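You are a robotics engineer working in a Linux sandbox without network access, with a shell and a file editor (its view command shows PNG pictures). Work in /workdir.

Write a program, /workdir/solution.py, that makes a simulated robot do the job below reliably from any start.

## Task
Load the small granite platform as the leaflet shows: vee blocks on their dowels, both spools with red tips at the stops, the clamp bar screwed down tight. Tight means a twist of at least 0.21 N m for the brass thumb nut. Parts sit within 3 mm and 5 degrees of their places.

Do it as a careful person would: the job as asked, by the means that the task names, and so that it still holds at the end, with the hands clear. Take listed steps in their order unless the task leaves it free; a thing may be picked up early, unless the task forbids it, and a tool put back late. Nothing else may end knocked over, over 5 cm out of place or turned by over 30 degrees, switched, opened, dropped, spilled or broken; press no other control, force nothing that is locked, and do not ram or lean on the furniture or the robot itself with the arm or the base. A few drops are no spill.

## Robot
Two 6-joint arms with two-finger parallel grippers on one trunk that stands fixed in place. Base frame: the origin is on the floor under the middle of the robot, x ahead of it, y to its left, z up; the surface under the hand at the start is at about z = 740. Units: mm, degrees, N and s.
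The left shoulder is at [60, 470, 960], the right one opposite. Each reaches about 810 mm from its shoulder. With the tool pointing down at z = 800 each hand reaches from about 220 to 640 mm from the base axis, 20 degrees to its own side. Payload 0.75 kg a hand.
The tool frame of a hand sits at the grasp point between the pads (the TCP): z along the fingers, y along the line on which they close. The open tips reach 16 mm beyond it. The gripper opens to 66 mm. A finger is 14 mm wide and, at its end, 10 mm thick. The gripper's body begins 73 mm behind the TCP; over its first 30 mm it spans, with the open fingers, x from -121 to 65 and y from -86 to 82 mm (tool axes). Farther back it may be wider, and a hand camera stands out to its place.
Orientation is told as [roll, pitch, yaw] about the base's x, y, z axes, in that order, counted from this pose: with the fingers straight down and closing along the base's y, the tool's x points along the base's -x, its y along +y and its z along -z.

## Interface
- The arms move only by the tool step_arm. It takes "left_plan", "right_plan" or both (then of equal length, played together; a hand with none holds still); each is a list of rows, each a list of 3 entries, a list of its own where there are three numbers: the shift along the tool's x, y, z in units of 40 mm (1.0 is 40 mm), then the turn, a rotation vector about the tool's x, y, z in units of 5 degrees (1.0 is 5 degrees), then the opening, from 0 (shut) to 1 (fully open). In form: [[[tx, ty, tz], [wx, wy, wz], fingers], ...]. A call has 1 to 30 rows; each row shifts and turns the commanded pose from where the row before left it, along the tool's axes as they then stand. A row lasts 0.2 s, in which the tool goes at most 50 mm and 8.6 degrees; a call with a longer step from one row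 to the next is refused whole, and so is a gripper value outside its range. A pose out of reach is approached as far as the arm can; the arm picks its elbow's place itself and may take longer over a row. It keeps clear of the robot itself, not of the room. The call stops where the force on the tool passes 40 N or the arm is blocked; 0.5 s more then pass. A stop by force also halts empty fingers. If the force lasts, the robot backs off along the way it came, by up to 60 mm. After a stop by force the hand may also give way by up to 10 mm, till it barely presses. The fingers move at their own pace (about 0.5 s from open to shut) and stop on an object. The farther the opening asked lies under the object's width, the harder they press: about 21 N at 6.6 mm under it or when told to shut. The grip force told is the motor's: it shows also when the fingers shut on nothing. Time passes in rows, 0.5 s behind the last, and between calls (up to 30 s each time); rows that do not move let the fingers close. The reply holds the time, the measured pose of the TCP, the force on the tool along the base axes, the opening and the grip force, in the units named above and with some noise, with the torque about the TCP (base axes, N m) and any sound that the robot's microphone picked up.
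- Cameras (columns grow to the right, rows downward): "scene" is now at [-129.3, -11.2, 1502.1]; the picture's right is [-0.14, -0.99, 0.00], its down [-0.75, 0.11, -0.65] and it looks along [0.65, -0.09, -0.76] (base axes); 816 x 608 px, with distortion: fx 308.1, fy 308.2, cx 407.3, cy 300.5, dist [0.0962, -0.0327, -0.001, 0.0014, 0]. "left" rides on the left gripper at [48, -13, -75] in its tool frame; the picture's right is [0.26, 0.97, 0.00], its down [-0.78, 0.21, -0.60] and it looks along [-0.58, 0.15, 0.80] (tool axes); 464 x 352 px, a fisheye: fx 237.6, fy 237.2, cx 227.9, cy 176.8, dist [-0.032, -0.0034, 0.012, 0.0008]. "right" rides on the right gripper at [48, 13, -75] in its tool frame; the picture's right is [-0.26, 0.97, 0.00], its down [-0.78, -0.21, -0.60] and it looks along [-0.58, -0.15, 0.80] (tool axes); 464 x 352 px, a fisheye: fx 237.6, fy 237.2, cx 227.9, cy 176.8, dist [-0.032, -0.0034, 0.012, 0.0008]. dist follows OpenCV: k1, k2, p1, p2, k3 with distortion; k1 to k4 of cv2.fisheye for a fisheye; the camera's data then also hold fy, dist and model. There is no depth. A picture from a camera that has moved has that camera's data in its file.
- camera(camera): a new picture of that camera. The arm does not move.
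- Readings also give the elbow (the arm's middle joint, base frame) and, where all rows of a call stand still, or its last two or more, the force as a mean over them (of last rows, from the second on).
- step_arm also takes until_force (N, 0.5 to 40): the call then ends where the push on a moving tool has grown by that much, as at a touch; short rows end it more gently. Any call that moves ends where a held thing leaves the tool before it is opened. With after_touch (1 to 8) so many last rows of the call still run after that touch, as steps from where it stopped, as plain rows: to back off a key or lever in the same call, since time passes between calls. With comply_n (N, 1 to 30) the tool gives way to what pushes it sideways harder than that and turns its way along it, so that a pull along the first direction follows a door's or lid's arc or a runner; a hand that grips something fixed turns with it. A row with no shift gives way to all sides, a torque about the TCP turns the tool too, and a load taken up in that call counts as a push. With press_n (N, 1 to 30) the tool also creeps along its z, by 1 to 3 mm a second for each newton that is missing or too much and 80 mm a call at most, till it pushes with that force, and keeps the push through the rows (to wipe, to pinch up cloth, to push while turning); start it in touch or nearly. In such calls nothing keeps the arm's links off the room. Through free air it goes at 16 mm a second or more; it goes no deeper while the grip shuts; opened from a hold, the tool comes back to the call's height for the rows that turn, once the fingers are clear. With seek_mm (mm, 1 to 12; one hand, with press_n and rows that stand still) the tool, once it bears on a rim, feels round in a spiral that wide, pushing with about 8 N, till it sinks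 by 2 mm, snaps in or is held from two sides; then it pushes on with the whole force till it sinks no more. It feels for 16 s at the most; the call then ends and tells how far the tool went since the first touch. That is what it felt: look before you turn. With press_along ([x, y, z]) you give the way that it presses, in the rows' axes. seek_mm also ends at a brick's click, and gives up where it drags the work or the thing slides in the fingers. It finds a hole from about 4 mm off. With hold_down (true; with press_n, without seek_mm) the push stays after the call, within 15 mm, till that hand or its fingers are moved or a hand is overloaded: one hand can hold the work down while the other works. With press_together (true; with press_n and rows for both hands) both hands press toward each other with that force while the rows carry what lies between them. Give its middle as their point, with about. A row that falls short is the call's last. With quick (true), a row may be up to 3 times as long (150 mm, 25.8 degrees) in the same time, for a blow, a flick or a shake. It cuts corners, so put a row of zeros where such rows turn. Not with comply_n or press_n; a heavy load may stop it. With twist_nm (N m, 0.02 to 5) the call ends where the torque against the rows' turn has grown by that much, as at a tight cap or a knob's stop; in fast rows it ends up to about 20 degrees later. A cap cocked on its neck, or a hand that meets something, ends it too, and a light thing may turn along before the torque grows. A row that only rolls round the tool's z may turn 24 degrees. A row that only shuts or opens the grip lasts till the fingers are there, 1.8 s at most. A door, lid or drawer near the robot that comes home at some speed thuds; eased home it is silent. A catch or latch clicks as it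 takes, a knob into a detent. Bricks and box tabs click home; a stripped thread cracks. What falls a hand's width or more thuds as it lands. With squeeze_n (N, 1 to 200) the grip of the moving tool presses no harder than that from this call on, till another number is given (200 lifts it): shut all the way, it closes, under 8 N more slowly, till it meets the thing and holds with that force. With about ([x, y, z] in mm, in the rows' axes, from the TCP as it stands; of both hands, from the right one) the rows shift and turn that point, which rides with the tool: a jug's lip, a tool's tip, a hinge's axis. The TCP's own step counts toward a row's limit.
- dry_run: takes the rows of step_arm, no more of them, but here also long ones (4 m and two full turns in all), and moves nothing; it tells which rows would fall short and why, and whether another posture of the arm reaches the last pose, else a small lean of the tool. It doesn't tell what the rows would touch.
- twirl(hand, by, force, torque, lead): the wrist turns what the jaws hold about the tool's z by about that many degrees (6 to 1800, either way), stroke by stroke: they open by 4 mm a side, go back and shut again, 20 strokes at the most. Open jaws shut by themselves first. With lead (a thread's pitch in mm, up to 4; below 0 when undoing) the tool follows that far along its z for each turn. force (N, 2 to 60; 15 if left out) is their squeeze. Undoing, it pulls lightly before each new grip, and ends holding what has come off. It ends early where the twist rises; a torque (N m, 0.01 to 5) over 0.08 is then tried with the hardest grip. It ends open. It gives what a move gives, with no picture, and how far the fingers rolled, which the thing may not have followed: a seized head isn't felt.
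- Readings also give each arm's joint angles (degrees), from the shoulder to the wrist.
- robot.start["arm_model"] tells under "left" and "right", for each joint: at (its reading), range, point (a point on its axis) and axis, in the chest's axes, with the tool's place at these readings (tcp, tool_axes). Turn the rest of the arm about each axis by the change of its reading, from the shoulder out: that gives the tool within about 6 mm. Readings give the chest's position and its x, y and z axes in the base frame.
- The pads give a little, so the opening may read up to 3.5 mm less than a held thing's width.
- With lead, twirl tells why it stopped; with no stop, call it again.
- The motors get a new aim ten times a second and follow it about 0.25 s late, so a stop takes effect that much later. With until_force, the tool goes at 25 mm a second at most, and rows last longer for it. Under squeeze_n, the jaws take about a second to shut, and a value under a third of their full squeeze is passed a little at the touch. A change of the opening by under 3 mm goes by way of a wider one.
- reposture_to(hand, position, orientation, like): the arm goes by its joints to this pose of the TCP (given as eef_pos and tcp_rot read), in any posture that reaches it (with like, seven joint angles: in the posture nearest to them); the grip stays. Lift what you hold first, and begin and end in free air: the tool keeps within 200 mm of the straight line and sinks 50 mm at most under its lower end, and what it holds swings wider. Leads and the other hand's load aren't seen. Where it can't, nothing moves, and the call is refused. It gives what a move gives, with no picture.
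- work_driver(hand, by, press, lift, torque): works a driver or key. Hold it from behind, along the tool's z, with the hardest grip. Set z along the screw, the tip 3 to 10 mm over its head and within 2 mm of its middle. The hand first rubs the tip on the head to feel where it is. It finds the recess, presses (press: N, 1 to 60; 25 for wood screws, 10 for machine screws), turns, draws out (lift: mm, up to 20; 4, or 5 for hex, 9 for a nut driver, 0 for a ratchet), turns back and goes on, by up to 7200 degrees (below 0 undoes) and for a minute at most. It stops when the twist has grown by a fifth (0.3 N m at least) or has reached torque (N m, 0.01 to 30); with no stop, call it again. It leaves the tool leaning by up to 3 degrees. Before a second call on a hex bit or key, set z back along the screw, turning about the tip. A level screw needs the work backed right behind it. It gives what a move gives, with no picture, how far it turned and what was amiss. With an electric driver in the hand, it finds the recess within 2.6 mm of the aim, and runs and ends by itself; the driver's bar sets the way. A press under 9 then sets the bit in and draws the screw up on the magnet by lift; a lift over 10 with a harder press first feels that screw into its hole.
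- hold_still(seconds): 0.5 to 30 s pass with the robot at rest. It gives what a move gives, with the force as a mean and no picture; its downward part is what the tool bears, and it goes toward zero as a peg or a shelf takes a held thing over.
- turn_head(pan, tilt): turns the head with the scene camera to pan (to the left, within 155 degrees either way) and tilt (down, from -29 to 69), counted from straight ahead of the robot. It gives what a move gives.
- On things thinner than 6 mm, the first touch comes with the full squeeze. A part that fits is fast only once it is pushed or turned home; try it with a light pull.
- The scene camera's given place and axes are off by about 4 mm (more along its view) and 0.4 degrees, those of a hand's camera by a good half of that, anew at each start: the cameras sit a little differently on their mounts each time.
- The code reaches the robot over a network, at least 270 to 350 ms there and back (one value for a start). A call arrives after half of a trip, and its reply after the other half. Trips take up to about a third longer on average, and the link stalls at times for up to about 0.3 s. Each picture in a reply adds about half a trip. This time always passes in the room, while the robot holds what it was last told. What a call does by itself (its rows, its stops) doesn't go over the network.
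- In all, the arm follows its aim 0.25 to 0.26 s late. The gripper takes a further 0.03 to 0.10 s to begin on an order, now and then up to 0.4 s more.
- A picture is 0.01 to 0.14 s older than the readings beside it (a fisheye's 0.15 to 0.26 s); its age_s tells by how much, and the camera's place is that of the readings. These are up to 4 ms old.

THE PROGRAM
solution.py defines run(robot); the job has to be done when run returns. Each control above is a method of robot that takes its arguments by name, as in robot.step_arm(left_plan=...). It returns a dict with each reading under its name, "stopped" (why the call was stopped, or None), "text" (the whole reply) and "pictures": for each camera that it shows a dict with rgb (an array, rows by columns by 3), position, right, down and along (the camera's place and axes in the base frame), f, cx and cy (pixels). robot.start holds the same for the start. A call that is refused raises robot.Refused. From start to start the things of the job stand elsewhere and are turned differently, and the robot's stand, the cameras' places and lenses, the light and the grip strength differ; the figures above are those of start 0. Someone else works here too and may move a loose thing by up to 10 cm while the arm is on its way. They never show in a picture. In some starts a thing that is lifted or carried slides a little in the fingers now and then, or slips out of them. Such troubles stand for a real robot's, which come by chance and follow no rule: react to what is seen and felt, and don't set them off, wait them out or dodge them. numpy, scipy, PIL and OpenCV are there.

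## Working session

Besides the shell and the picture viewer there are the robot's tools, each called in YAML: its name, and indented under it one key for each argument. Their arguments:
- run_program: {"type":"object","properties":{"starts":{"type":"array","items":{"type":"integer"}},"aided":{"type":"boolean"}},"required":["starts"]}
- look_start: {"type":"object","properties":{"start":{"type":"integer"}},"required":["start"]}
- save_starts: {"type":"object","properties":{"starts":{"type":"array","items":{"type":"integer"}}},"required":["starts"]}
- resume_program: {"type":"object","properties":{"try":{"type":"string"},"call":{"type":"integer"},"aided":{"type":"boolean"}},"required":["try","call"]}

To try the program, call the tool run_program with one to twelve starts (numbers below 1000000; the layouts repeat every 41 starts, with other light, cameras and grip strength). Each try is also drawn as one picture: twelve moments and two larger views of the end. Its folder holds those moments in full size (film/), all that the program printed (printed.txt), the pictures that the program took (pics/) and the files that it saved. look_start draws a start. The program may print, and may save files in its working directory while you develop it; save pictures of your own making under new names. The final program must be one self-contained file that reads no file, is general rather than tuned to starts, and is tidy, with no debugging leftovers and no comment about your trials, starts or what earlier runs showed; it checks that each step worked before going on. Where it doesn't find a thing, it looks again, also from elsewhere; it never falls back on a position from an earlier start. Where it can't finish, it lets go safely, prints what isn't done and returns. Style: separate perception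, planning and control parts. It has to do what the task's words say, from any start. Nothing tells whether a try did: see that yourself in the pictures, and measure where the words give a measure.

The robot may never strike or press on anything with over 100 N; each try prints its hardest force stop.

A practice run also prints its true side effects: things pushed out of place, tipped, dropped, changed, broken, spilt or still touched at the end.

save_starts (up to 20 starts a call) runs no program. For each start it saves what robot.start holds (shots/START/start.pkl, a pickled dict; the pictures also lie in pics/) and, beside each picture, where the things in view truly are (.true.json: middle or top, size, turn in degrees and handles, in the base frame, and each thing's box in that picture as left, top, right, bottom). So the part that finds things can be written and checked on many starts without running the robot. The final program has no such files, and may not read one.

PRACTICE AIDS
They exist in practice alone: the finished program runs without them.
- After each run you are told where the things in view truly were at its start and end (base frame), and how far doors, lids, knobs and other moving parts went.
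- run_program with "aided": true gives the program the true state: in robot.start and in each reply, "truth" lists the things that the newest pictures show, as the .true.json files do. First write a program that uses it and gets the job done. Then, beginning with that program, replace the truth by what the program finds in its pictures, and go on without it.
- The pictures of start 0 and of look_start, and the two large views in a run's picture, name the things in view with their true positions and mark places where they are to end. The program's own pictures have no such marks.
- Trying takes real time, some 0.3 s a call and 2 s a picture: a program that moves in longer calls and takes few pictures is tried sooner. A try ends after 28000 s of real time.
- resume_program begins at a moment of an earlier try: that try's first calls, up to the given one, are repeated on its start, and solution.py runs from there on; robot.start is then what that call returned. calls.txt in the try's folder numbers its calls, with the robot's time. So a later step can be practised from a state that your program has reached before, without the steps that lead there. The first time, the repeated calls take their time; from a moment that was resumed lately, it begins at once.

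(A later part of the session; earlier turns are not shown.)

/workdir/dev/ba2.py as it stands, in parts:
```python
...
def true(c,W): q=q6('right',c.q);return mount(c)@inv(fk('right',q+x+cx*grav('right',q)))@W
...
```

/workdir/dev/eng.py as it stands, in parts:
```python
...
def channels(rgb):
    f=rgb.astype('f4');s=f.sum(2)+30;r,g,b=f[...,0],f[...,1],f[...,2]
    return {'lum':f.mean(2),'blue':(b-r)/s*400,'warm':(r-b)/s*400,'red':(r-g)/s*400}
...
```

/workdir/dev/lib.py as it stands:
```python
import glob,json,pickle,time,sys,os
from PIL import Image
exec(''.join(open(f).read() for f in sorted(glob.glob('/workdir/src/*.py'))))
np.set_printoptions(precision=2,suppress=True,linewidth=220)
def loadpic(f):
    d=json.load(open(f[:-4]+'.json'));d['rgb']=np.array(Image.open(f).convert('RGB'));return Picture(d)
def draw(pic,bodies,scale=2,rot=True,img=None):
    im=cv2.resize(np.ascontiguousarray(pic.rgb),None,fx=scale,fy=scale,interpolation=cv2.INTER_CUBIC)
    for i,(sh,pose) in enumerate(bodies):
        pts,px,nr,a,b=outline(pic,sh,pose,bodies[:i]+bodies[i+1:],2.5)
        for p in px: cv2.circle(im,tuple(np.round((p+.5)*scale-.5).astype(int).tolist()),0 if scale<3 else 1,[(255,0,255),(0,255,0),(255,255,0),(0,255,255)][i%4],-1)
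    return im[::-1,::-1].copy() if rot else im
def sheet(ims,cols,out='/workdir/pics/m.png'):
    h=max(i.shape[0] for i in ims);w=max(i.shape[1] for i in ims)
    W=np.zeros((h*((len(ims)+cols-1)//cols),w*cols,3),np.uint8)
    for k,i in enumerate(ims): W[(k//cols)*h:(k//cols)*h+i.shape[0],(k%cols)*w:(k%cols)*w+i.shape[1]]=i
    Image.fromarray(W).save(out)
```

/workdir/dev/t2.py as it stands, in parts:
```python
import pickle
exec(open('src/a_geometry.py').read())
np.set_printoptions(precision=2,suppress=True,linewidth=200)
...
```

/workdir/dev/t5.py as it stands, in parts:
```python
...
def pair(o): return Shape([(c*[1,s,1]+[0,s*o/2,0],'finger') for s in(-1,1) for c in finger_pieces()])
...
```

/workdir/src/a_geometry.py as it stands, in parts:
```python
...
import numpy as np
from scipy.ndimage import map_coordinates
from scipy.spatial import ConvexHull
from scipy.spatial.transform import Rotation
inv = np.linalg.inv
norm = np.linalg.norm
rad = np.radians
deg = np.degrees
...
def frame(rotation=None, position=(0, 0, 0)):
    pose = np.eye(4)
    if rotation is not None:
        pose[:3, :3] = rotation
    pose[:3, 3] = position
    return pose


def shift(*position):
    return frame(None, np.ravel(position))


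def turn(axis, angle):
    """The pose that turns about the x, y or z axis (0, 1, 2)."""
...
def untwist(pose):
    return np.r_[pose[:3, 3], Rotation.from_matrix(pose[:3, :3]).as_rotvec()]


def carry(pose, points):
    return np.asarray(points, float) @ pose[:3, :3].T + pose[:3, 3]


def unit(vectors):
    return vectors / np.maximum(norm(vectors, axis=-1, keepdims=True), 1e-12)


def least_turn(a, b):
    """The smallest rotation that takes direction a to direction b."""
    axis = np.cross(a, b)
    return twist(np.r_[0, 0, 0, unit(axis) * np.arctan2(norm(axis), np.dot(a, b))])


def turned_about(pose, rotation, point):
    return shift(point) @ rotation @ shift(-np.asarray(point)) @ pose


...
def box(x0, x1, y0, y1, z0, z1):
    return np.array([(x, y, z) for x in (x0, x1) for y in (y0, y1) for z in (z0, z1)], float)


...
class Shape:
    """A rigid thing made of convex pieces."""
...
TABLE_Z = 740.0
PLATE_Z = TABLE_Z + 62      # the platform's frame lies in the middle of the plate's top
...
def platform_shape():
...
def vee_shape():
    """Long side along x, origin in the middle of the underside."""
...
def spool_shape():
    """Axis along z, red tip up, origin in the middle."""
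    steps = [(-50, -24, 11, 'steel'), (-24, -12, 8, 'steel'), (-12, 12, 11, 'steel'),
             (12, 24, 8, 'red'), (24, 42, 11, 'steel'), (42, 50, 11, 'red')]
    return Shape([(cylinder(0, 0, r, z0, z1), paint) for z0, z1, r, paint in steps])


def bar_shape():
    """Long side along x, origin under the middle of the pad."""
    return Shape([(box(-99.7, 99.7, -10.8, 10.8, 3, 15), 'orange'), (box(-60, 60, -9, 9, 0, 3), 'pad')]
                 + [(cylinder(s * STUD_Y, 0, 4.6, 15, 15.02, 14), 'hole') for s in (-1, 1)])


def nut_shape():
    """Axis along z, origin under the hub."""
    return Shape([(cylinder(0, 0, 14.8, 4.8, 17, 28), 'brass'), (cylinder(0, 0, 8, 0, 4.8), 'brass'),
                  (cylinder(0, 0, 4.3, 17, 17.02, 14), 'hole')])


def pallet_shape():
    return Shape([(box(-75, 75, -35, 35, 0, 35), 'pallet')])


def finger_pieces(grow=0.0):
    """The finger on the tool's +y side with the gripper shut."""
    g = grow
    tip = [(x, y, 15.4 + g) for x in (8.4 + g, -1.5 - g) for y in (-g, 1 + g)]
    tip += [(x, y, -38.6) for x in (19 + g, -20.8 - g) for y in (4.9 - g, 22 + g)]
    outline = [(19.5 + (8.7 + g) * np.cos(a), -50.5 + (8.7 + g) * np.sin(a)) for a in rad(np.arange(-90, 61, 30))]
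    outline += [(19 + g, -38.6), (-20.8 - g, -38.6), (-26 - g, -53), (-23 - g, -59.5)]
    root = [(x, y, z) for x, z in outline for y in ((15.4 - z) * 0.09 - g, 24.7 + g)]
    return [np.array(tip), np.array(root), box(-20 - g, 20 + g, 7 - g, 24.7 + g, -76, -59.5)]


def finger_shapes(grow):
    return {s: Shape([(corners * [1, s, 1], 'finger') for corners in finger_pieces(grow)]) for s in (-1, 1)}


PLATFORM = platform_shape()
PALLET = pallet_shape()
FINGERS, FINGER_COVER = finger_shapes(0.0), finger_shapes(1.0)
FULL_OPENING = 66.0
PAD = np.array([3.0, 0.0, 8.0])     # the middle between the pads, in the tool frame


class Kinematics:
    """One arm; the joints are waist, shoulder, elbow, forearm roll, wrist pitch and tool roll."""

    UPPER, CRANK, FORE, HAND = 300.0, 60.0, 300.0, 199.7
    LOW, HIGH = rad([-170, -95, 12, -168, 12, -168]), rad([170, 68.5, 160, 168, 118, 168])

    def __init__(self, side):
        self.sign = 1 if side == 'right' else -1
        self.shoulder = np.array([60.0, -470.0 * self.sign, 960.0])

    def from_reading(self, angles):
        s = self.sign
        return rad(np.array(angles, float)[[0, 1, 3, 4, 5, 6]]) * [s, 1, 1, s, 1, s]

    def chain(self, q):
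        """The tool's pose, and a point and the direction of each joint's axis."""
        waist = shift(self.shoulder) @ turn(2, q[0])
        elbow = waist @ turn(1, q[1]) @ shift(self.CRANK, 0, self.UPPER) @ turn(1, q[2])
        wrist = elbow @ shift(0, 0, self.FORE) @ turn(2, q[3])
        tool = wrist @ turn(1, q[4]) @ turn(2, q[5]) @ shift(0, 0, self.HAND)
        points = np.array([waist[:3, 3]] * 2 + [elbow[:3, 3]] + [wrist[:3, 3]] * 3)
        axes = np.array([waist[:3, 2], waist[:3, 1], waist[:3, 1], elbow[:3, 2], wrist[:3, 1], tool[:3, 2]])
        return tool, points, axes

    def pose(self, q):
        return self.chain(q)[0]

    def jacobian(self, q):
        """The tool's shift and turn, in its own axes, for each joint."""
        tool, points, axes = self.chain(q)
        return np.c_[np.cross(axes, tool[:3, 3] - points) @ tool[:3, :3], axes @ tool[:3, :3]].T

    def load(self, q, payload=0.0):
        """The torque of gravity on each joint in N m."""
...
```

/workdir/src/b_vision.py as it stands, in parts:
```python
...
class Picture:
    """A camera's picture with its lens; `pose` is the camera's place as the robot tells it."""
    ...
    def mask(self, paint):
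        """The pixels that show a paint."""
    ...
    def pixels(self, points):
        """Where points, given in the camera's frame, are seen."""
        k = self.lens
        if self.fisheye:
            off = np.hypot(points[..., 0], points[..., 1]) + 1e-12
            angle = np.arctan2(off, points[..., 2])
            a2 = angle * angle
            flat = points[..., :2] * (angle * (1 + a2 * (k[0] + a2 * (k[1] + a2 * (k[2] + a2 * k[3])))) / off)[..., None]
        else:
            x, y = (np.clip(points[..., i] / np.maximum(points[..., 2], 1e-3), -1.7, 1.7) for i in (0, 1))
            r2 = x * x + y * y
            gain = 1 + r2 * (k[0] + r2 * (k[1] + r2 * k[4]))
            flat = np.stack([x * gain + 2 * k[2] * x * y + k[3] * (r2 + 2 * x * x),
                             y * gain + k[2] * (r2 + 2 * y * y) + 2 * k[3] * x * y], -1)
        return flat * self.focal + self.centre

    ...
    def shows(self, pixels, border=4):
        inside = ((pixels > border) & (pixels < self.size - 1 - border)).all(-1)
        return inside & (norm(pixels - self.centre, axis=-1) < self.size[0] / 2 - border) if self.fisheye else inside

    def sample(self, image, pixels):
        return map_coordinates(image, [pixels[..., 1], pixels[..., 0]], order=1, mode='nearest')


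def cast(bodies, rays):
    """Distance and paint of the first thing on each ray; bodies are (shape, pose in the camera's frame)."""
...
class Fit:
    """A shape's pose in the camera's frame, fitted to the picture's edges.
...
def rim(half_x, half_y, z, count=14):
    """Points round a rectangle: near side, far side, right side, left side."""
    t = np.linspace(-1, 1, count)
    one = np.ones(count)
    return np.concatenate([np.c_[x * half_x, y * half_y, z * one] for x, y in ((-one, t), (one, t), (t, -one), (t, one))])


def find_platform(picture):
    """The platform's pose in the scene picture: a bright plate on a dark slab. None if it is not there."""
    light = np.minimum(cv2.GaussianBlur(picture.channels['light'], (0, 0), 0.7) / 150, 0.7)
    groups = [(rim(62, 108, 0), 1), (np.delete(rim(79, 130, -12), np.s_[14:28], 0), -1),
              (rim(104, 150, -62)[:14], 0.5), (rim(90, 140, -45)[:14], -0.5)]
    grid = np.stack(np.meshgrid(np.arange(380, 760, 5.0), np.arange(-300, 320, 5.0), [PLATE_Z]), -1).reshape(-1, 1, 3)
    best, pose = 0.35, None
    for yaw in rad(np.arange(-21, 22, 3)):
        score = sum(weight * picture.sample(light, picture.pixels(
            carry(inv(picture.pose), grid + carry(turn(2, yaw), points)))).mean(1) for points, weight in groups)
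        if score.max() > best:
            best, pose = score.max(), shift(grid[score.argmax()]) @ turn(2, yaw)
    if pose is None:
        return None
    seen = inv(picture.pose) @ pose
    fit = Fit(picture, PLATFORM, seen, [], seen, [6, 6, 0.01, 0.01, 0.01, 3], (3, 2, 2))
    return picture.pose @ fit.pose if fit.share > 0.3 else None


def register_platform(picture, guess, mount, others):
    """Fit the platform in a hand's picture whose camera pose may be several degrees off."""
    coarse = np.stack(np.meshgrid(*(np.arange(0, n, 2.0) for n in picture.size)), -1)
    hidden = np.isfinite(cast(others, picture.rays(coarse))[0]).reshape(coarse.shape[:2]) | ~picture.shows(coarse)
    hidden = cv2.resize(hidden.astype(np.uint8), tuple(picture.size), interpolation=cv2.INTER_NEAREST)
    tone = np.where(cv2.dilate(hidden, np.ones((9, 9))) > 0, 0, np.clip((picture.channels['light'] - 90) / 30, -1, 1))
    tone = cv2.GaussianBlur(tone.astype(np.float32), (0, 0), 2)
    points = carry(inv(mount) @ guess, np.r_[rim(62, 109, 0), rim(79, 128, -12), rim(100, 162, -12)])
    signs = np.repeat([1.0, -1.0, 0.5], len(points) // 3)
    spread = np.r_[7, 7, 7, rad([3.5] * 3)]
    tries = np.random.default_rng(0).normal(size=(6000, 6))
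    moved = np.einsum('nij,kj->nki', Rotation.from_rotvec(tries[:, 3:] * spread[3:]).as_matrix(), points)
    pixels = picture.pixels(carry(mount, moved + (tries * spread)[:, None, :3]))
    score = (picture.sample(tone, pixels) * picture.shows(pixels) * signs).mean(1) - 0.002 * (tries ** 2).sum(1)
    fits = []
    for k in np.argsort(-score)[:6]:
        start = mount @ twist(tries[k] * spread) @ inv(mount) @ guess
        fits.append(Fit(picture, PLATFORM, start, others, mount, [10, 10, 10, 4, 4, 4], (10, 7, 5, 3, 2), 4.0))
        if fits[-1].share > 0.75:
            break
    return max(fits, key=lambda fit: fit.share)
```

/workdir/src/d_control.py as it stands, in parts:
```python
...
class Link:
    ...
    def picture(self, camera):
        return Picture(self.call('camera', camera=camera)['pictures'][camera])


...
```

```bash
cd /workdir; python3 - <<'E'
import re
s=open('src/a_geometry.py').read()
s=s.replace('''def finger_pieces(grow=0.0):''','''def finger_pieces(grow=0.0):''')
s=s.replace('''PLATFORM = platform_shape()
PALLET = pallet_shape()
FINGERS, FINGER_COVER = finger_shapes(0.0), finger_shapes(1.0)
FULL_OPENING = 66.0
PAD = np.array([3.0, 0.0, 8.0])     # the middle between the pads, in the tool frame
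''','''PLATFORM = platform_shape()
PALLET = Shape([(box(-75, 75, -35, 35, 0, 35), 'pallet')])
LEAFLET = Shape([(box(0, 3, -210, 210, 0, 305), 'paper')])
LEAFLET_LEAN = rad(30)
FINGER_COVER = finger_shapes(1.0)
FULL_OPENING = 66.0
PAD = np.array([3.0, 0.0, 8.0])     # the middle between the pads, in the tool frame


class Kind:
    """A sort of loose part.

    `rests` are the turns in which it lies still, the most useful first; `twins` the turns that leave it the same.
    `bulk` lists boxes and (with a seventh entry) cylinders round it. Each of `pinches` is a place between the pads,
    the line on which they close, the width there and a cost.
    """

    def __init__(self, name, shape, paint, rests, twins, bulk, pinches):
        self.name, self.shape, self.paint, self.bulk = name, shape, paint, bulk
        self.twins, self.round = np.array(twins), len(twins) > 2
        self.middle = (shape.corners.min(0) + shape.corners.max(0)) / 2
        self.radius = norm(shape.corners - self.middle, axis=1).max()
        self.rests = [self.resting(rest) for rest in rests]
        grips = []
        for place, line, width, cost in pinches:
            across = unit(np.cross(line, [0, 0, -1.0]))
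            square = frame(np.c_[across, line, np.cross(across, line)], place)
            grips += [(square @ turn(1, angle) @ shift(-PAD), width, cost) for angle in rad(np.arange(0, 360, 7.5))]
        self.grips, self.widths, self.grip_costs = (np.array(column) for column in zip(*grips))

    def resting(self, rotation):
        """The part, turned, with its middle over the origin and its lowest point at z = 0."""
        x, y, _ = carry(rotation, self.middle)
        return shift(-x, -y, -carry(rotation, self.shape.corners)[:, 2].min()) @ rotation


def level(angle):
    return np.array([np.cos(angle), np.sin(angle), 0.0])


UPRIGHT, ON_SIDE, UPSIDE_DOWN = np.eye(4), turn(0, np.pi / 2), turn(0, np.pi)
HALF_TURNS = [turn(2, a) for a in (0, np.pi)]
ALL_TURNS = [turn(2, a) for a in rad(np.arange(0, 360, 15))]
VEE = Kind('vee block', vee_shape(), 'blue', [UPRIGHT, ON_SIDE, UPSIDE_DOWN], HALF_TURNS,
           [(-29, 29, -9, 9, 0, 10), (-16, 16, -9, 9, 0, 30)],
           [((0, 0, 21.5), level(0), 32, 0.0), ((0, 0, 12), level(np.pi / 2), 18, 0.3)]
           + [((0, 0, 22), level(rad(a)), 36.7, 2.0) for a in (-29.4, 29.4)])
SPOOL = Kind('spool', spool_shape(), 'red', [turn(1, np.pi / 2), UPRIGHT, UPSIDE_DOWN], ALL_TURNS,
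             [(-11, 11, -11, 11, -50, 50, True)],
             [((0, 0, z), level(0), 22, abs(z) / 20) for z in (-7, 0, 7)])
BAR = Kind('clamp bar', bar_shape(), 'orange', [UPRIGHT, ON_SIDE, UPSIDE_DOWN], HALF_TURNS,
           [(-100, 100, -11, 11, 0, 15)],
           [((x, 0, 11), level(np.pi / 2), 22, (x / 28) ** 2) for x in range(-50, 51, 10)])
NUT = Kind('thumb nut', nut_shape(), 'brass', [UPRIGHT, ON_SIDE, UPSIDE_DOWN], ALL_TURNS,
           [(-15, 15, -15, 15, 0, 17, True)], [((0, 0, 12), level(0), 30, 0.0)])
KINDS = (VEE, SPOOL, BAR, NUT)


class Part:
    """A loose part and where it was last seen."""

    def __init__(self, kind, pose):
        self.kind, self.pose = kind, pose

    @property
    def middle(self):
        return carry(self.pose, self.kind.middle)
''')
s=s.replace('''def pallet_shape():
    return Shape([(box(-75, 75, -35, 35, 0, 35), 'pallet')])


''','')
open('src/a_geometry.py','w').write(s)
E
cat >> src/b_vision.py <<'E'


def find_mount(picture, tool, opening):
    """The tool's pose in its camera's frame, set right by where the picture shows the fingertips."""
    told = inv(picture.pose) @ tool
    fingers = Shape([(corners * [1, s, 1] + [0, s * opening / 2, 0], 'finger')
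                     for s in (-1, 1) for corners in finger_pieces()])
    fit = Fit(picture, fingers, told, [], frame(told[:3, :3]), [2.5] * 3 + [0.3] * 3, (20, 14, 8, 5, 3, 2), 4.0)
    return shift(carry(fit.pose, PAD) - carry(told, PAD)) @ told if fit.share > 0.4 else None


def search_outline(picture, inside, outside, places, yaws):
    """The place and yaw at which the points `inside` a thing's outline are most brighter than those outside."""
    light = cv2.GaussianBlur(picture.channels['light'], (0, 0), 0.7) / 150
    best, pose = -np.inf, None
    for yaw in yaws:
        a, b = (picture.sample(light, picture.pixels(carry(inv(picture.pose), places[:, None] + carry(turn(2, yaw), p))))
                for p in (inside, outside))
        score = np.clip(a - b, -0.3, 0.3).mean(1)
        if score.max() > best:
            best, pose = score.max(), shift(places[score.argmax()]) @ turn(2, yaw)
    return best, pose


def grid_of(xs, ys, z):
    return np.stack(np.meshgrid(xs, ys, [z]), -1).reshape(-1, 3)


def find_leaflet(picture, platform):
    """The pose of the leaflet behind the platform; as near as it could stand where it does not show."""
    lean = turn(1, LEAFLET_LEAN)
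    inside, outside = (carry(lean @ shift(0, 0, 152) @ turn(1, np.pi / 2), rim(152 + d, 210 + d, 0)) for d in (-4, 7))
    x, y, _ = platform[:3, 3]
    score, pose = search_outline(picture, inside, outside, grid_of(x + np.arange(90, 260, 4.0),
                                 y + np.arange(-240, 240, 4.0), TABLE_Z), rad(np.arange(-22, 23, 2)))
    return (pose if score > 0.05 else shift(x + 100, y, TABLE_Z)) @ lean


def find_pallet(picture, platform):
    """The pose of the dark pallet in the scene picture, or None."""
    dark, light = np.r_[rim(66, 27, 35, 7), rim(66, 27, 20, 7)], np.r_[rim(88, 48, 35, 7), rim(88, 48, 0, 7)]
    places = grid_of(np.arange(200, platform[0, 3] + 60, 8.0), np.arange(-400, 500, 8.0), TABLE_Z)
    places = places[(np.abs(places - platform[:3, 3])[:, :2] > [120, 180]).any(1)]
    score, pose = search_outline(picture, light, dark, places, rad(np.arange(0, 180, 12)))
    seen = inv(picture.pose) @ pose
    fit = Fit(picture, PALLET, seen, [(PLATFORM, inv(picture.pose) @ platform)], seen,
              [8, 8, 0.01, 0.01, 0.01, 8], (5, 3, 2), 2.0)
    return picture.pose @ fit.pose if fit.share > 0.5 else None


class Patch:
    """The picture round one spot, straightened, with the pixels of one paint at +1, hidden ones at 0, others at -1."""

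    def __init__(self, picture, camera, spot, kind, others):
        self.kind, self.eye = kind, camera[:3, 3]
        self.half, distance = 56, norm(spot - self.eye)
        self.focal = distance * self.half / (1.9 * kind.radius + 14)
        ahead = unit(carry(inv(camera), spot))
        straight = least_turn([0, 0, 1.0], ahead)
        self.camera = camera @ straight
        steps = np.arange(-self.half, self.half + 1) / self.focal
        rays = unit(carry(straight, grid_of(steps, steps, 1.0)))
        pixels = picture.pixels(rays)
        paint = picture.sample(picture.mask(kind.paint).astype(np.float32), pixels) * 2 - 1
        hidden = ~picture.shows(pixels, 0) | (cast(others, rays)[0] < distance - 0.6 * kind.radius)
        self.image = np.where(hidden & (paint < 0), 0, paint).reshape(len(steps), -1).astype(np.float32)

    def pixels(self, points):
        seen = carry(inv(self.camera), points)
        return seen[..., :2] / seen[..., 2:] * self.focal + self.half

    def match(self, pose):
        """Slide the part's silhouette over the patch; gives the agreement and the pose that is moved there."""
        drawn = np.zeros(self.image.shape, np.uint8)
        solids = [s for s in self.kind.shape.solids if s.paint not in ('hole', 'pad')]
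        for solid in sorted(solids, key=lambda s: -norm(carry(pose, s.middle) - self.eye)):
            hull = cv2.convexHull((self.pixels(carry(pose, solid.corners)) * 16).astype(np.int32))
            cv2.fillConvexPoly(drawn, hull, int(solid.paint == self.kind.paint), cv2.LINE_8, 4)
        if not drawn.any():
            return 0.0, pose
        ring = cv2.dilate(drawn, np.ones((9, 9))) - drawn
        x, y, w, h = cv2.boundingRect(drawn + ring)
        pattern = (drawn / drawn.sum() - ring / ring.sum())[y:y + h, x:x + w].astype(np.float32) / 2
        _, score, _, (u, v) = cv2.minMaxLoc(cv2.matchTemplate(self.image, pattern, cv2.TM_CCORR))
        middle = carry(pose, self.kind.middle)
        ray = self.camera[:3, :3] @ np.r_[self.pixels(middle) + [u - x, v - y] - self.half, self.focal]
        return score, shift(self.eye + ray * (middle[2] - self.eye[2]) / ray[2] - middle) @ pose


def fit_part(picture, camera, part, others, spread, reaches=(8, 5, 3, 2)):
    """Fit a part's pose, which may shift and turn about its middle along the room's axes."""
    seen = inv(camera)
    return Fit(picture, part.kind.shape, seen @ part.pose, others, seen @ shift(part.middle), spread, reaches, 2.0)


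def spots_of(picture, camera, kind, height):
    """Where the blobs of a part's paint lie, taken to be at a height."""
    _, _, stats, centres = cv2.connectedComponentsWithStats(picture.mask(kind.paint).astype(np.uint8))
    spots = []
    for area, centre in sorted(zip(stats[1:, cv2.CC_STAT_AREA], map(tuple, centres[1:])), reverse=True)[:25]:
        ray = camera[:3, :3] @ picture.rays(centre)[0]
        distance = (height - camera[2, 3]) / min(ray[2], -1e-6)
        if 0 < distance < 1500 and area >= max(8, 70 * (picture.focal[0] / distance) ** 2):
            spots.append((camera[:3, 3] + ray * distance, ray))
    return spots


def match_part(picture, camera, kind, ray, stands, others):
    """The likeliest poses, best first, of a part that shows on a ray; `stands` are its possible poses over x = y = 0."""
    found = []
    for stand in stands:
        painted = np.mean([s.middle for s in kind.shape.solids if s.paint == kind.paint], axis=0)
        spot = camera[:3, 3] + ray * (carry(stand, painted)[2] - camera[2, 3]) / ray[2]
        patch = Patch(picture, camera, spot, kind, others)
        axial = kind.round and abs(stand[2, 2]) > 0.99
        poses = [turn(2, yaw) @ stand for yaw in rad(np.arange(0, 1 if axial else 360, 10 if kind is BAR else 15))]
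        matches = [patch.match(shift(spot - carry(pose, painted)) @ pose) for pose in poses]
        pose = max(matches, key=lambda match: match[0])[1]
        middle = carry(pose, kind.middle)
        found.append(max((patch.match(turned_about(pose, turn(2, yaw), middle))
                          for yaw in rad([0] if axial else [-6, -3, 0, 3, 6])), key=lambda match: match[0]))
    return sorted(found, key=lambda match: -match[0])
E
cat > dev/t6.py <<'E'
exec(open('dev/lib.py').read())
NAMES={'blue vee block':VEE,'red-tipped spool':SPOOL,'orange clamp bar':BAR,'brass thumb nut':NUT}
ims=[]
for s in map(int,sys.argv[2:]):
    st=pickle.load(open(f'shots/{s}/start.pkl','rb'));sc=Picture(st['pictures']['scene']);t=time.time()
    W=find_platform(sc);t1=time.time();Lf=find_leaflet(sc,W);t2=time.time();P=find_pallet(sc,W);t3=time.time()
    tr=json.load(open(f'shots/{s}/pics/000_scene.true.json'))['things']
    print(s,'leaflet',carry(Lf@turn(1,-LEAFLET_LEAN),[90,0,0]).round(),deg(np.arctan2(Lf[1,1],Lf[0,1])).round(),[(x['centre'],x['yaw']) for x in tr if x['name'] in('leaflet','twin spool pallet')],None if P is None else (P[:3,3].round(),deg(untwist(P)[5]).round()),np.diff([t,t1,t2,t3]))
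    p=sc;cam=p.pose
    others=[(PLATFORM,inv(cam)@W)]+([] if P is None else [(PALLET,inv(cam)@P)])
    bodies=list(others)
    for kind in KINDS:
        for spot,ray in spots_of(p,cam,kind,755 if kind is not SPOOL else 840):
            if spot[0]>W[0,3]+200 or abs(spot[1]-W[1,3])>600: continue
            stands=[shift(0,0,TABLE_Z)@r for r in kind.rests[:1 if kind is SPOOL else 3]]+([shift(0,0,803)] if kind is SPOOL else [])
            t=time.time();m=match_part(p,cam,kind,ray,stands,others);part=Part(kind,m[0][1])
            T=min([x for x in tr if NAMES.get(x['name']) is kind],key=lambda x:norm(x['centre']-part.middle))
            print('   ',kind.name,[(round(a,2),int(round(b[2,2]))) for a,b in m],(part.middle-T['centre']).round(),round((deg(np.arctan2(part.pose[1,0],part.pose[0,0]))-T['yaw']+90)%180-90),round(time.time()-t,2))
            bodies.append((kind.shape,inv(cam)@part.pose))
    ims.append(draw(p,bodies,1,False))
sheet(ims,2)
E
timeout 400 python3 dev/t6.py scene 3 11 17 9
```

```text
3 leaflet [717.  38. 740.] 84.0 [([288.0, -90.0, 757.0], -83.0), ([713.0, 36.0, 873.0], -95.0)] (array([295., -86., 740.]), np.float64(97.0)) [8.74 6.49 3.02]
    vee block [(0.88, 1), (0.83, 0), (0.68, -1)] [ 9.  5. -0.] -1 0.21
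    vee block [(0.89, 1), (0.8, 0), (0.68, -1)] [ 9.  5. -0.] -1 0.2
    vee block [(0.89, 1), (0.75, 0), (0.69, -1)] [ 8.  5. -0.] -1 0.21
    vee block [(0.88, 1), (0.81, -1), (0.62, 0)] [ 9.  4. -0.] -2 0.2
    spool [(0.82, 1), (0.66, 0)] [7. 3. 0.] 83 0.12
    spool [(0.83, 1), (0.61, 0)] [5. 4. 0.] 83 0.11
    spool [(0.86, 1), (0.65, 0)] [6. 3. 0.] 83 0.11
    spool [(0.83, 1), (0.66, 0)] [7. 4. 0.] 83 0.11
    clamp bar [(0.89, 0), (0.87, -1), (0.86, 1)] [5. 5. 4.] 0 0.19
    clamp bar [(0.28, -1), (0.28, 1), (0.27, 0)] [385. 358.   1.] 7 0.25
    thumb nut [(0.82, -1), (0.81, 1), (0.81, 0)] [11.  4.  1.] -20 0.12
    thumb nut [(0.81, 0), (0.8, -1), (0.8, 1)] [0. 8. 7.] -38 0.1
    thumb nut [(0.18, 0), (0.12, -1), (0.12, 1)] [218. 174.   7.] 76 0.15
    thumb nut [(0.17, 0), (0.11, -1), (0.11, 1)] [324. -58.   7.] -20 0.18
11 leaflet [713. -27. 740.] 86.0 [([288.0, -117.0, 757.0], -85.0), ([704.0, -26.0, 873.0], -93.0)] (array([ 297., -117.,  740.]), np.float64(95.0)) [8.42 6.14 2.98]
    vee block [(0.87, 1), (0.82, 0), (0.66, -1)] [12.  1. -0.] -1 0.21
    vee block [(0.85, 1), (0.8, -1), (0.57, 0)] [13.  1. -0.] -4 0.19
    vee block [(0.83, 1), (0.74, 0), (0.63, -1)] [13.  0. -0.] -3 0.26
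    vee block [(0.87, 1), (0.8, -1), (0.63, 0)] [11.  1. -0.] 2 0.21
    spool [(0.84, 1), (0.68, 0)] [ 7. -1.  0.] 85 0.12
    spool [(0.83, 1), (0.61, 0)] [ 7. -2.  0.] 85 0.1
    spool [(0.86, 1), (0.67, 0)] [ 7. -1. -0.] 85 0.11
    spool [(0.86, 1), (0.67, 0)] [8. 0. 0.] 85 0.13
    clamp bar [(0.9, 0), (0.89, -1), (0.89, 1)] [ 6. -1.  4.] 0 0.2
    clamp bar [(0.26, -1), (0.26, 1), (0.25, 0)] [348. 214.   1.] 64 0.22
    clamp bar [(0.91, 0), (0.89, -1), (0.88, 1)] [10.  2.  4.] 1 0.22
    thumb nut [(0.86, 1), (0.86, -1), (0.85, 0)] [ 8. -0.  1.] -27 0.1
    thumb nut [(0.8, 1), (0.8, -1), (0.79, 0)] [13. -0.  1.] 3 0.12
17 leaflet [699. -78. 740.] 78.0 [([321.0, -28.0, 757.0], -117.0), ([700.0, -80.0, 873.0], -104.0)] (array([318., -26., 740.]), np.float64(63.0)) [8.4  6.57 2.71]
    vee block [(0.89, 1), (0.86, 0), (0.67, -1)] [-4.  3. -0.] -1 0.19
    vee block [(0.83, 1), (0.8, 0), (0.7, -1)] [-2.  3. -0.] 3 0.19
    vee block [(0.9, 1), (0.76, 0), (0.69, -1)] [-2.  3. -0.] 0 0.17
    vee block [(0.89, 1), (0.86, -1), (0.59, 0)] [-2.  3. -0.] -1 0.17
    vee block [(0.16, 1), (0.16, 0), (0.16, -1)] [ 333. -185.   -0.] -69 0.22
    spool [(0.89, 1), (0.59, 0)] [-3.  3.  0.] -63 0.13
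    spool [(0.86, 1), (0.62, 0)] [-2.  2.  0.] -63 0.11
    spool [(0.87, 1), (0.65, 0)] [-2.  2.  0.] -63 0.11
    spool [(0.86, 1), (0.61, 0)] [-3.  2.  0.] -63 0.13
    clamp bar [(0.89, -1), (0.89, 1), (0.89, 0)] [0. 2. 1.] 1 0.2
    clamp bar [(0.21, 0), (0.21, 1), (0.21, -1)] [140.  78.   4.] -39 0.2
    thumb nut [(0.84, -1), (0.84, 1), (0.74, 0)] [1. 0. 1.] -33 0.09
    thumb nut [(0.85, 1), (0.85, -1), (0.82, 0)] [-1.  3.  1.] 44 0.1
    thumb nut [(0.16, 0), (0.1, -1), (0.1, 1)] [218. -74.   7.] 29 0.11
9 leaflet [853.  88. 740.] 108.0 [([406.0, 117.0, 757.0], -76.0)] (array([408., 109., 740.]), np.float64(105.0)) [8.26 6.71 4.95]
    vee block [(0.87, 1), (0.85, 0), (0.63, -1)] [  3. -10.  -0.] 1 0.27
    vee block [(0.85, 1), (0.72, 0), (0.68, -1)] [ 2. -9. -0.] -4 0.23
    vee block [(0.85, 1), (0.77, -1), (0.6, 0)] [ 3. -9. -0.] -1 0.25
    vee block [(0.81, 1), (0.78, 0), (0.62, -1)] [ 2. -8. -0.] -2 0.23
    spool [(0.85, 1), (0.68, 0)] [ 3. -7.  0.] 76 0.16
    spool [(0.84, 1), (0.71, 0)] [ 3. -9.  0.] 76 0.16
    spool [(0.88, 1), (0.69, 0)] [ 3. -8.  0.] 76 0.16
    spool [(0.86, 1), (0.71, 0)] [ 3. -8.  0.] 76 0.17
    clamp bar [(0.9, -1), (0.9, 1), (0.89, 0)] [ 6. -9.  1.] 2 0.25
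    thumb nut [(0.82, 1), (0.82, -1), (0.8, 0)] [ 3. -8.  1.] -43 0.11
    thumb nut [(0.83, -1), (0.82, 0), (0.82, 1)] [  9. -10.   1.] 62 0.11
```

```bash
cd /workdir; python3 - <<'E'
s=open('src/b_vision.py').read()
s=s.replace('''        return map_coordinates(image, [pixels[..., 1], pixels[..., 0]], order=1, mode='nearest')
''','''        flat = np.resize(pixels.astype(np.float32), (pixels.size // 512 + 1, 256, 2))
        values = cv2.remap(image, flat, None, cv2.INTER_LINEAR, borderMode=cv2.BORDER_REPLICATE)
        return values.ravel()[:pixels.size // 2].reshape(pixels.shape[:-1])
''')
a=s.index('def find_platform');b=s.index('def register_platform')
s=s[:a]+'''def grid_of(xs, ys, z):
    return np.stack(np.meshgrid(xs, ys, [z]), -1).reshape(-1, 3)


def search_pattern(picture, points, weights, places, yaws, cap):
    """The upright pose at which points on a thing, each with its weight, are brightest; coarse, then fine."""
    light = np.minimum(cv2.GaussianBlur(picture.channels['light'], (0, 0), 0.8) / 150, cap)
    view = inv(picture.pose)

    def best_of(places, yaws):
        seen = carry(view, places).astype(np.float32)[:, None]
        arms = [(carry(turn(2, yaw), points) @ view[:3, :3].T).astype(np.float32) for yaw in yaws]
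        scores = np.array([picture.sample(light, picture.pixels(seen + arm)) @ weights for arm in arms])
        best = np.unravel_index(np.argsort(-scores, axis=None)[:4], scores.shape)
        return [(scores[i, j], places[j], yaws[i]) for i, j in zip(*best)]

    near = np.arange(-8, 8.1, 2)
    score, place, yaw = max((best_of(place + grid_of(near, near, 0), yaw + (yaws[1] - yaws[0]) * np.arange(-3, 4) / 4)[0]
                             for _, place, yaw in best_of(places, yaws)), key=lambda found: found[0])
    return score, shift(place) @ turn(2, yaw)


def weighted(*groups):
    return (np.concatenate([points for points, _ in groups]),
            np.concatenate([np.full(len(points), weight / len(points)) for points, weight in groups]))


def find_platform(picture):
    """The platform's pose in the scene picture: a bright plate on a dark slab. None if it is not there."""
    pattern = weighted((rim(60, 106, 0, 7), 1), (np.delete(rim(79, 130, -12, 7), np.s_[7:14], 0), -1),
                       (rim(104, 150, -62, 7)[:7], 0.5), (rim(90, 140, -45, 7)[:7], -0.5))
    places = grid_of(np.arange(380, 760, 8.0), np.arange(-300, 320, 8.0), PLATE_Z)
    score, pose = search_pattern(picture, *pattern, places, rad(np.arange(-24, 25, 6)), 0.7)
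    seen = inv(picture.pose) @ pose
    fit = Fit(picture, PLATFORM, seen, [], seen, [6, 6, 0.01, 0.01, 0.01, 3], (3, 2, 2))
    return picture.pose @ fit.pose if score > 0.35 and fit.share > 0.3 else None


def find_leaflet(picture, platform):
    """The pose of the leaflet behind the platform; as near as it could stand where it does not show."""
    lean = turn(1, LEAFLET_LEAN)
    face = lean @ shift(0, 0, 152) @ turn(1, np.pi / 2)
    pattern = weighted((carry(face, rim(147, 205, 0, 8)), 1), (carry(face, rim(161, 219, 0, 8)), -1))
    x, y, _ = platform[:3, 3]
    places = grid_of(x + np.arange(90, 260, 7.0), y + np.arange(-240, 240, 7.0), TABLE_Z)
    score, pose = search_pattern(picture, *pattern, places, rad(np.arange(-21, 22, 3)), 2.0)
    return (pose if score > 0.08 else shift(x + 100, y, TABLE_Z)) @ lean


def find_pallet(picture, platform):
    """The pose of the dark pallet in the scene picture, or None."""
    pattern = weighted((np.r_[rim(66, 27, 35, 5), rim(66, 27, 20, 3)], -1), (rim(92, 56, 17, 6), 1))
    places = grid_of(np.arange(200, platform[0, 3] + 60, 11.0), np.arange(-400, 500, 11.0), TABLE_Z)
    places = places[(np.abs(places - platform[:3, 3])[:, :2] > [120, 180]).any(1)]
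    _, pose = search_pattern(picture, *pattern, places, rad(np.arange(0, 180, 15)), 0.8)
    seen = inv(picture.pose) @ pose
    fit = Fit(picture, PALLET, seen, [(PLATFORM, inv(picture.pose) @ platform)], seen,
              [8, 8, 0.01, 0.01, 0.01, 8], (5, 3, 2), 2.0)
    return picture.pose @ fit.pose if fit.share > 0.5 else None


'''+s[b:]
a=s.index('def search_outline');b=s.index('class Patch')
s=s[:a]+s[b:]
s=s.replace("if s.paint not in ('hole', 'pad')]","if s.paint != 'hole']")
s=s.replace("        k = self.lens\n","        k = self.lens.tolist()\n").replace("return flat * self.focal + self.centre","return flat * self.focal.astype(flat.dtype) + self.centre.astype(flat.dtype)")
open('src/b_vision.py','w').write(s)
s=open('src/a_geometry.py').read().replace("from scipy.ndimage import map_coordinates\n","")
open('src/a_geometry.py','w').write(s)
E
timeout 500 python3 dev/t6.py scene 0 1 2 3 4 5 6 7 8 9 10 11 12 13 14 15 16 17 18 19 > /tmp/o.txt; grep leaflet /tmp/o.txt; grep -v leaflet /tmp/o.txt | awk '{print $1,$2,$3}' | sed 's/[[(,]//g' | awk '{s=($1=="spool")?$2:$3; k=$1; if (s>0.7) g[k]++; else if (s>0.45) print "mid",$0} END{for(k in g) print k,g[k]}'
```

```text
0 leaflet [750. -88. 740.] 80.0 [([332.0, -51.0, 757.0], -115.0)] (array([333., -47., 740.]), np.float64(65.0)) [0.47 0.25 0.24]
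1 leaflet [ 860. -106.  740.] 82.0 [([395.0, 17.0, 757.0], -77.0)] (array([395.,  20., 740.]), np.float64(102.0)) [0.35 0.22 0.26]
2 leaflet [832. -47. 740.] 91.0 [([378.0, 49.0, 757.0], -114.0)] (array([372.,  52., 740.]), np.float64(66.0)) [0.34 0.19 0.25]
3 leaflet [861.  85. 740.] 97.0 [([288.0, -90.0, 757.0], -83.0), ([713.0, 36.0, 873.0], -95.0)] (array([295., -86., 740.]), np.float64(97.0)) [0.37 0.23 0.38]
4 leaflet [869.  85. 740.] 112.0 [([364.0, -49.0, 757.0], -104.0)] (array([367., -49., 740.]), np.float64(76.0)) [0.46 0.25 0.36]
5 leaflet [737. -36. 740.] 92.0 [([343.0, -52.0, 757.0], -104.0)] (array([344., -46., 740.]), np.float64(75.0)) [0.48 0.32 0.31]
6 leaflet [763.  91. 740.] 96.0 [([328.0, 124.0, 757.0], -84.0)] (array([331., 129., 740.]), np.float64(97.0)) [0.47 0.3  0.29]
7 leaflet [877. 296. 740.] 99.0 [([337.0, 75.0, 757.0], -84.0)] (array([328.,  72., 740.]), np.float64(96.0)) [0.47 0.36 0.28]
8 leaflet [724. -83. 740.] 79.0 [([337.0, 30.0, 757.0], -88.0)] (array([340.,  27., 740.]), np.float64(92.0)) [0.48 0.27 0.32]
9 leaflet [881.  93. 740.] 105.0 [([406.0, 117.0, 757.0], -76.0)] (array([408., 109., 740.]), np.float64(105.0)) [0.42 0.28 0.4 ]
10 leaflet [741. 303. 740.] 86.0 [([350.0, 93.0, 757.0], -75.0)] (array([350.,  83., 740.]), np.float64(105.0)) [0.53 0.29 0.38]
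11 leaflet [856. -89. 740.] 69.0 [([288.0, -117.0, 757.0], -85.0), ([704.0, -26.0, 873.0], -93.0)] (array([ 297., -117.,  740.]), np.float64(95.0)) [0.51 0.35 0.32]
12 leaflet [886. 322. 740.] 113.0 [([344.0, 115.0, 757.0], -94.0)] (array([339., 119., 740.]), np.float64(86.0)) [0.43 0.25 0.35]
13 leaflet [793.  57. 740.] 87.0 [([381.0, 29.0, 757.0], -88.0)] (array([383.,  35., 740.]), np.float64(92.0)) [0.42 0.3  0.44]
14 leaflet [816. -73. 740.] 70.0 [([370.0, 52.0, 757.0], -81.0)] (array([370.,  59., 740.]), np.float64(100.0)) [0.52 0.33 0.38]
15 leaflet [749. 100. 740.] 109.0 [([324.0, -39.0, 757.0], -95.0), ([694.0, -170.0, 873.0], -91.0)] (array([326., -36., 740.]), np.float64(85.0)) [0.6  0.38 0.34]
16 leaflet [809. 176. 740.] 103.0 [([412.0, 175.0, 757.0], -88.0)] (array([454., 226., 740.]), np.float64(3.0)) [0.62 0.32 0.54]
17 leaflet [ 776. -122.  740.] 68.0 [([321.0, -28.0, 757.0], -117.0), ([700.0, -80.0, 873.0], -104.0)] (array([318., -26., 740.]), np.float64(63.0)) [0.5  0.39 0.37]
18 leaflet [763. -94. 740.] 86.0 [([338.0, 100.0, 757.0], -89.0)] (array([335.,  99., 740.]), np.float64(91.0)) [0.56 0.42 0.35]
19 leaflet [743.  72. 740.] 94.0 [([337.0, -71.0, 757.0], -97.0), ([710.0, 56.0, 873.0], -86.0)] (array([340., -62., 740.]), np.float64(83.0)) [0.5  0.34 0.45]
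mid vee block 0.61
mid thumb nut 0.69
mid thumb nut 0.61
mid vee block 0.63
thumb 38
spool 80
clamp 22
vee 77
```

```bash
cd /workdir; python3 - <<'E'
s=open('src/b_vision.py').read()
a=s.index('def search_pattern');b=s.index('def register_platform')
s=s[:a]+'''def search_pattern(picture, bright, dark, cap, places, yaws):
    """The upright pose at which a thing's `bright` points most outshine its `dark` ones, pair by pair."""
    light = cv2.GaussianBlur(picture.channels['light'], (0, 0), 0.8) / 150
    view = inv(picture.pose)

    def best_of(places, yaws):
        seen = carry(view, places).astype(np.float32)[:, None, None]
        arms = [(carry(turn(2, yaw), [bright, dark]) @ view[:3, :3].T).astype(np.float32) for yaw in yaws]
        values = np.array([picture.sample(light, picture.pixels(seen + arm)) for arm in arms])
        scores = np.clip((values[:, :, 0] - values[:, :, 1]) / cap, -1, 1).mean(-1)
        best = np.unravel_index(np.argsort(-scores, axis=None)[:5], scores.shape)
        return [(scores[i, j], places[j], yaws[i]) for i, j in zip(*best)]

    near = np.arange(-8, 8.1, 2)
    score, place, yaw = max((best_of(place + grid_of(near, near, 0), yaw + (yaws[1] - yaws[0]) * np.arange(-3, 4) / 4)[0]
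                             for _, place, yaw in best_of(places, yaws)), key=lambda found: found[0])
    return score, shift(place) @ turn(2, yaw)


def find_platform(picture):
    """The platform's pose in the scene picture: a bright plate on a dark slab. None if it is not there."""
    bright = np.r_[rim(60, 106, 0, 7), rim(104, 150, -62, 7)[:7]]
    dark = np.r_[rim(79, 130, -12, 7), rim(90, 140, -45, 7)[:7]]
    places = grid_of(np.arange(380, 760, 8.0), np.arange(-300, 320, 8.0), PLATE_Z)
    score, pose = search_pattern(picture, bright, dark, 0.6, places, rad(np.arange(-24, 25, 6)))
    seen = inv(picture.pose) @ pose
    fit = Fit(picture, PLATFORM, seen, [], seen, [6, 6, 0.01, 0.01, 0.01, 3], (3, 2, 2))
    return picture.pose @ fit.pose if score > 0.4 and fit.share > 0.3 else None


def find_leaflet(picture, platform):
    """The pose of the leaflet behind the platform; as near as it could stand where it does not show."""
    lean = turn(1, LEAFLET_LEAN)
    face = lean @ shift(0, 0, 152) @ turn(1, np.pi / 2)
    x, y, _ = platform[:3, 3]
    places = grid_of(x + np.arange(90, 260, 6.0), y + np.arange(-240, 240, 6.0), TABLE_Z)
    score, pose = search_pattern(picture, carry(face, rim(148, 206, 0, 9)), carry(face, rim(160, 218, 0, 9)), 0.2,
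                                 places, rad(np.arange(-21, 22, 3)))
    return (pose if score > 0.35 else shift(x + 100, y, TABLE_Z)) @ lean


def find_pallet(picture, platform):
    """The pose of the dark pallet in the scene picture, or None."""
    places = grid_of(np.arange(200, platform[0, 3] + 60, 11.0), np.arange(-400, 500, 11.0), TABLE_Z)
    places = places[(np.abs(places - platform[:3, 3])[:, :2] > [120, 180]).any(1)]
    _, pose = search_pattern(picture, rim(90, 62, 17, 7), rim(66, 24, 30, 7), 0.5, places, rad(np.arange(0, 180, 15)))
    seen = inv(picture.pose) @ pose
    fit = Fit(picture, PALLET, seen, [(PLATFORM, inv(picture.pose) @ platform)], seen,
              [8, 8, 0.01, 0.01, 0.01, 8], (5, 3, 2), 2.0)
    return picture.pose @ fit.pose if fit.share > 0.6 else None


'''+s[b:]
open('src/b_vision.py','w').write(s)
E
cat > dev/t7.py <<'E'
exec(open('dev/lib.py').read())
for s in range(20):
    st=pickle.load(open(f'shots/{s}/start.pkl','rb'));sc=Picture(st['pictures']['scene']);t=time.time()
    W=find_platform(sc);t1=time.time();Lf=find_leaflet(sc,W);t2=time.time();P=find_pallet(sc,W);t3=time.time()
    tr=json.load(open(f'shots/{s}/pics/000_scene.true.json'))['things']
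    print(s,W[:2,3].round(),'leaflet',carry(Lf@turn(1,-LEAFLET_LEAN),[90,0,0]).round(),deg(np.arctan2(Lf[1,1],Lf[0,1])).round(),[(x['centre'][:2],x['yaw']) for x in tr if x['name'] in('leaflet','twin spool pallet')],None if P is None else (P[:2,3].round(),deg(untwist(P)[5]).round()),np.diff([t,t1,t2,t3]))
E
timeout 300 python3 dev/t7.py
```

```text
0 [500. -37.] leaflet [762. -26. 740.] 80.0 [([332.0, -51.0], -115.0)] (array([333., -47.]), np.float64(65.0)) [0.47 0.34 0.26]
1 [599. -38.] leaflet [ 858. -105.  740.] 80.0 [([395.0, 17.0], -77.0)] (array([395.,  20.]), np.float64(102.0)) [0.43 0.39 0.32]
2 [544.  14.] leaflet [832. -50. 740.] 92.0 [([378.0, 49.0], -114.0)] (array([372.,  52.]), np.float64(66.0)) [0.41 0.29 0.36]
3 [506. -36.] leaflet [717.  42. 740.] 84.0 [([288.0, -90.0], -83.0), ([713.0, 36.0], -95.0)] (array([295., -86.]), np.float64(97.0)) [0.39 0.34 0.2 ]
4 [553.  12.] leaflet [783. -92. 740.] 88.0 [([364.0, -49.0], -104.0)] (array([367., -49.]), np.float64(76.0)) [0.39 0.26 0.21]
5 [501. -35.] leaflet [726.  70. 740.] 86.0 [([343.0, -52.0], -104.0)] (array([344., -46.]), np.float64(76.0)) [0.3  0.31 0.2 ]
6 [504.  15.] leaflet [755. 122. 740.] 96.0 [([328.0, 124.0], -84.0)] (array([331., 129.]), np.float64(97.0)) [0.31 0.29 0.2 ]
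7 [540. 107.] leaflet [735. 181. 740.] 94.0 [([337.0, 75.0], -84.0)] (array([328.,  72.]), np.float64(96.0)) [0.4  0.35 0.27]
8 [552. -44.] leaflet [749.  10. 740.] 74.0 [([337.0, 30.0], -88.0)] (array([340.,  27.]), np.float64(92.0)) [0.39 0.31 0.25]
9 [602.  52.] leaflet [852.  88. 740.] 106.0 [([406.0, 117.0], -76.0)] (array([408., 109.]), np.float64(105.0)) [0.43 0.32 0.31]
10 [547. 100.] leaflet [804. 134. 740.] 75.0 [([350.0, 93.0], -75.0)] (array([350.,  83.]), np.float64(105.0)) [0.37 0.34 0.29]
11 [510. -41.] leaflet [715. -24. 740.] 86.0 [([288.0, -117.0], -85.0), ([704.0, -26.0], -93.0)] (array([ 297., -117.]), np.float64(95.0)) [0.43 0.32 0.28]
12 [545. 115.] leaflet [793. 227. 740.] 90.0 [([344.0, 115.0], -94.0)] (array([339., 118.]), np.float64(86.0)) [0.33 0.33 0.27]
13 [552.  15.] leaflet [ 774. -108.  740.] 94.0 [([381.0, 29.0], -88.0)] (array([383.,  35.]), np.float64(92.0)) [0.35 0.36 0.25]
14 [552. -33.] leaflet [744.  41. 740.] 88.0 [([370.0, 52.0], -81.0)] (array([370.,  59.]), np.float64(100.0)) [0.44 0.36 0.31]
15 [502. -37.] leaflet [ 706. -169.  740.] 90.0 [([324.0, -39.0], -95.0), ([694.0, -170.0], -91.0)] (array([326., -36.]), np.float64(85.0)) [0.48 0.33 0.23]
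16 [555. 119.] leaflet [809. 173. 740.] 103.0 [([412.0, 175.0], -88.0)] (array([454., 226.]), np.float64(3.0)) [0.3  0.34 0.27]
17 [497.  13.] leaflet [699. -77. 740.] 77.0 [([321.0, -28.0], -117.0), ([700.0, -80.0], -104.0)] (array([318., -26.]), np.float64(63.0)) [0.36 0.35 0.23]
18 [496.   8.] leaflet [764. -92. 740.] 87.0 [([338.0, 100.0], -89.0)] (array([336.,  99.]), np.float64(91.0)) [0.38 0.37 0.22]
19 [502.  21.] leaflet [718.  72. 740.] 94.0 [([337.0, -71.0], -97.0), ([710.0, 56.0], -86.0)] (array([340., -62.]), np.float64(83.0)) [0.37 0.36 0.18]
```

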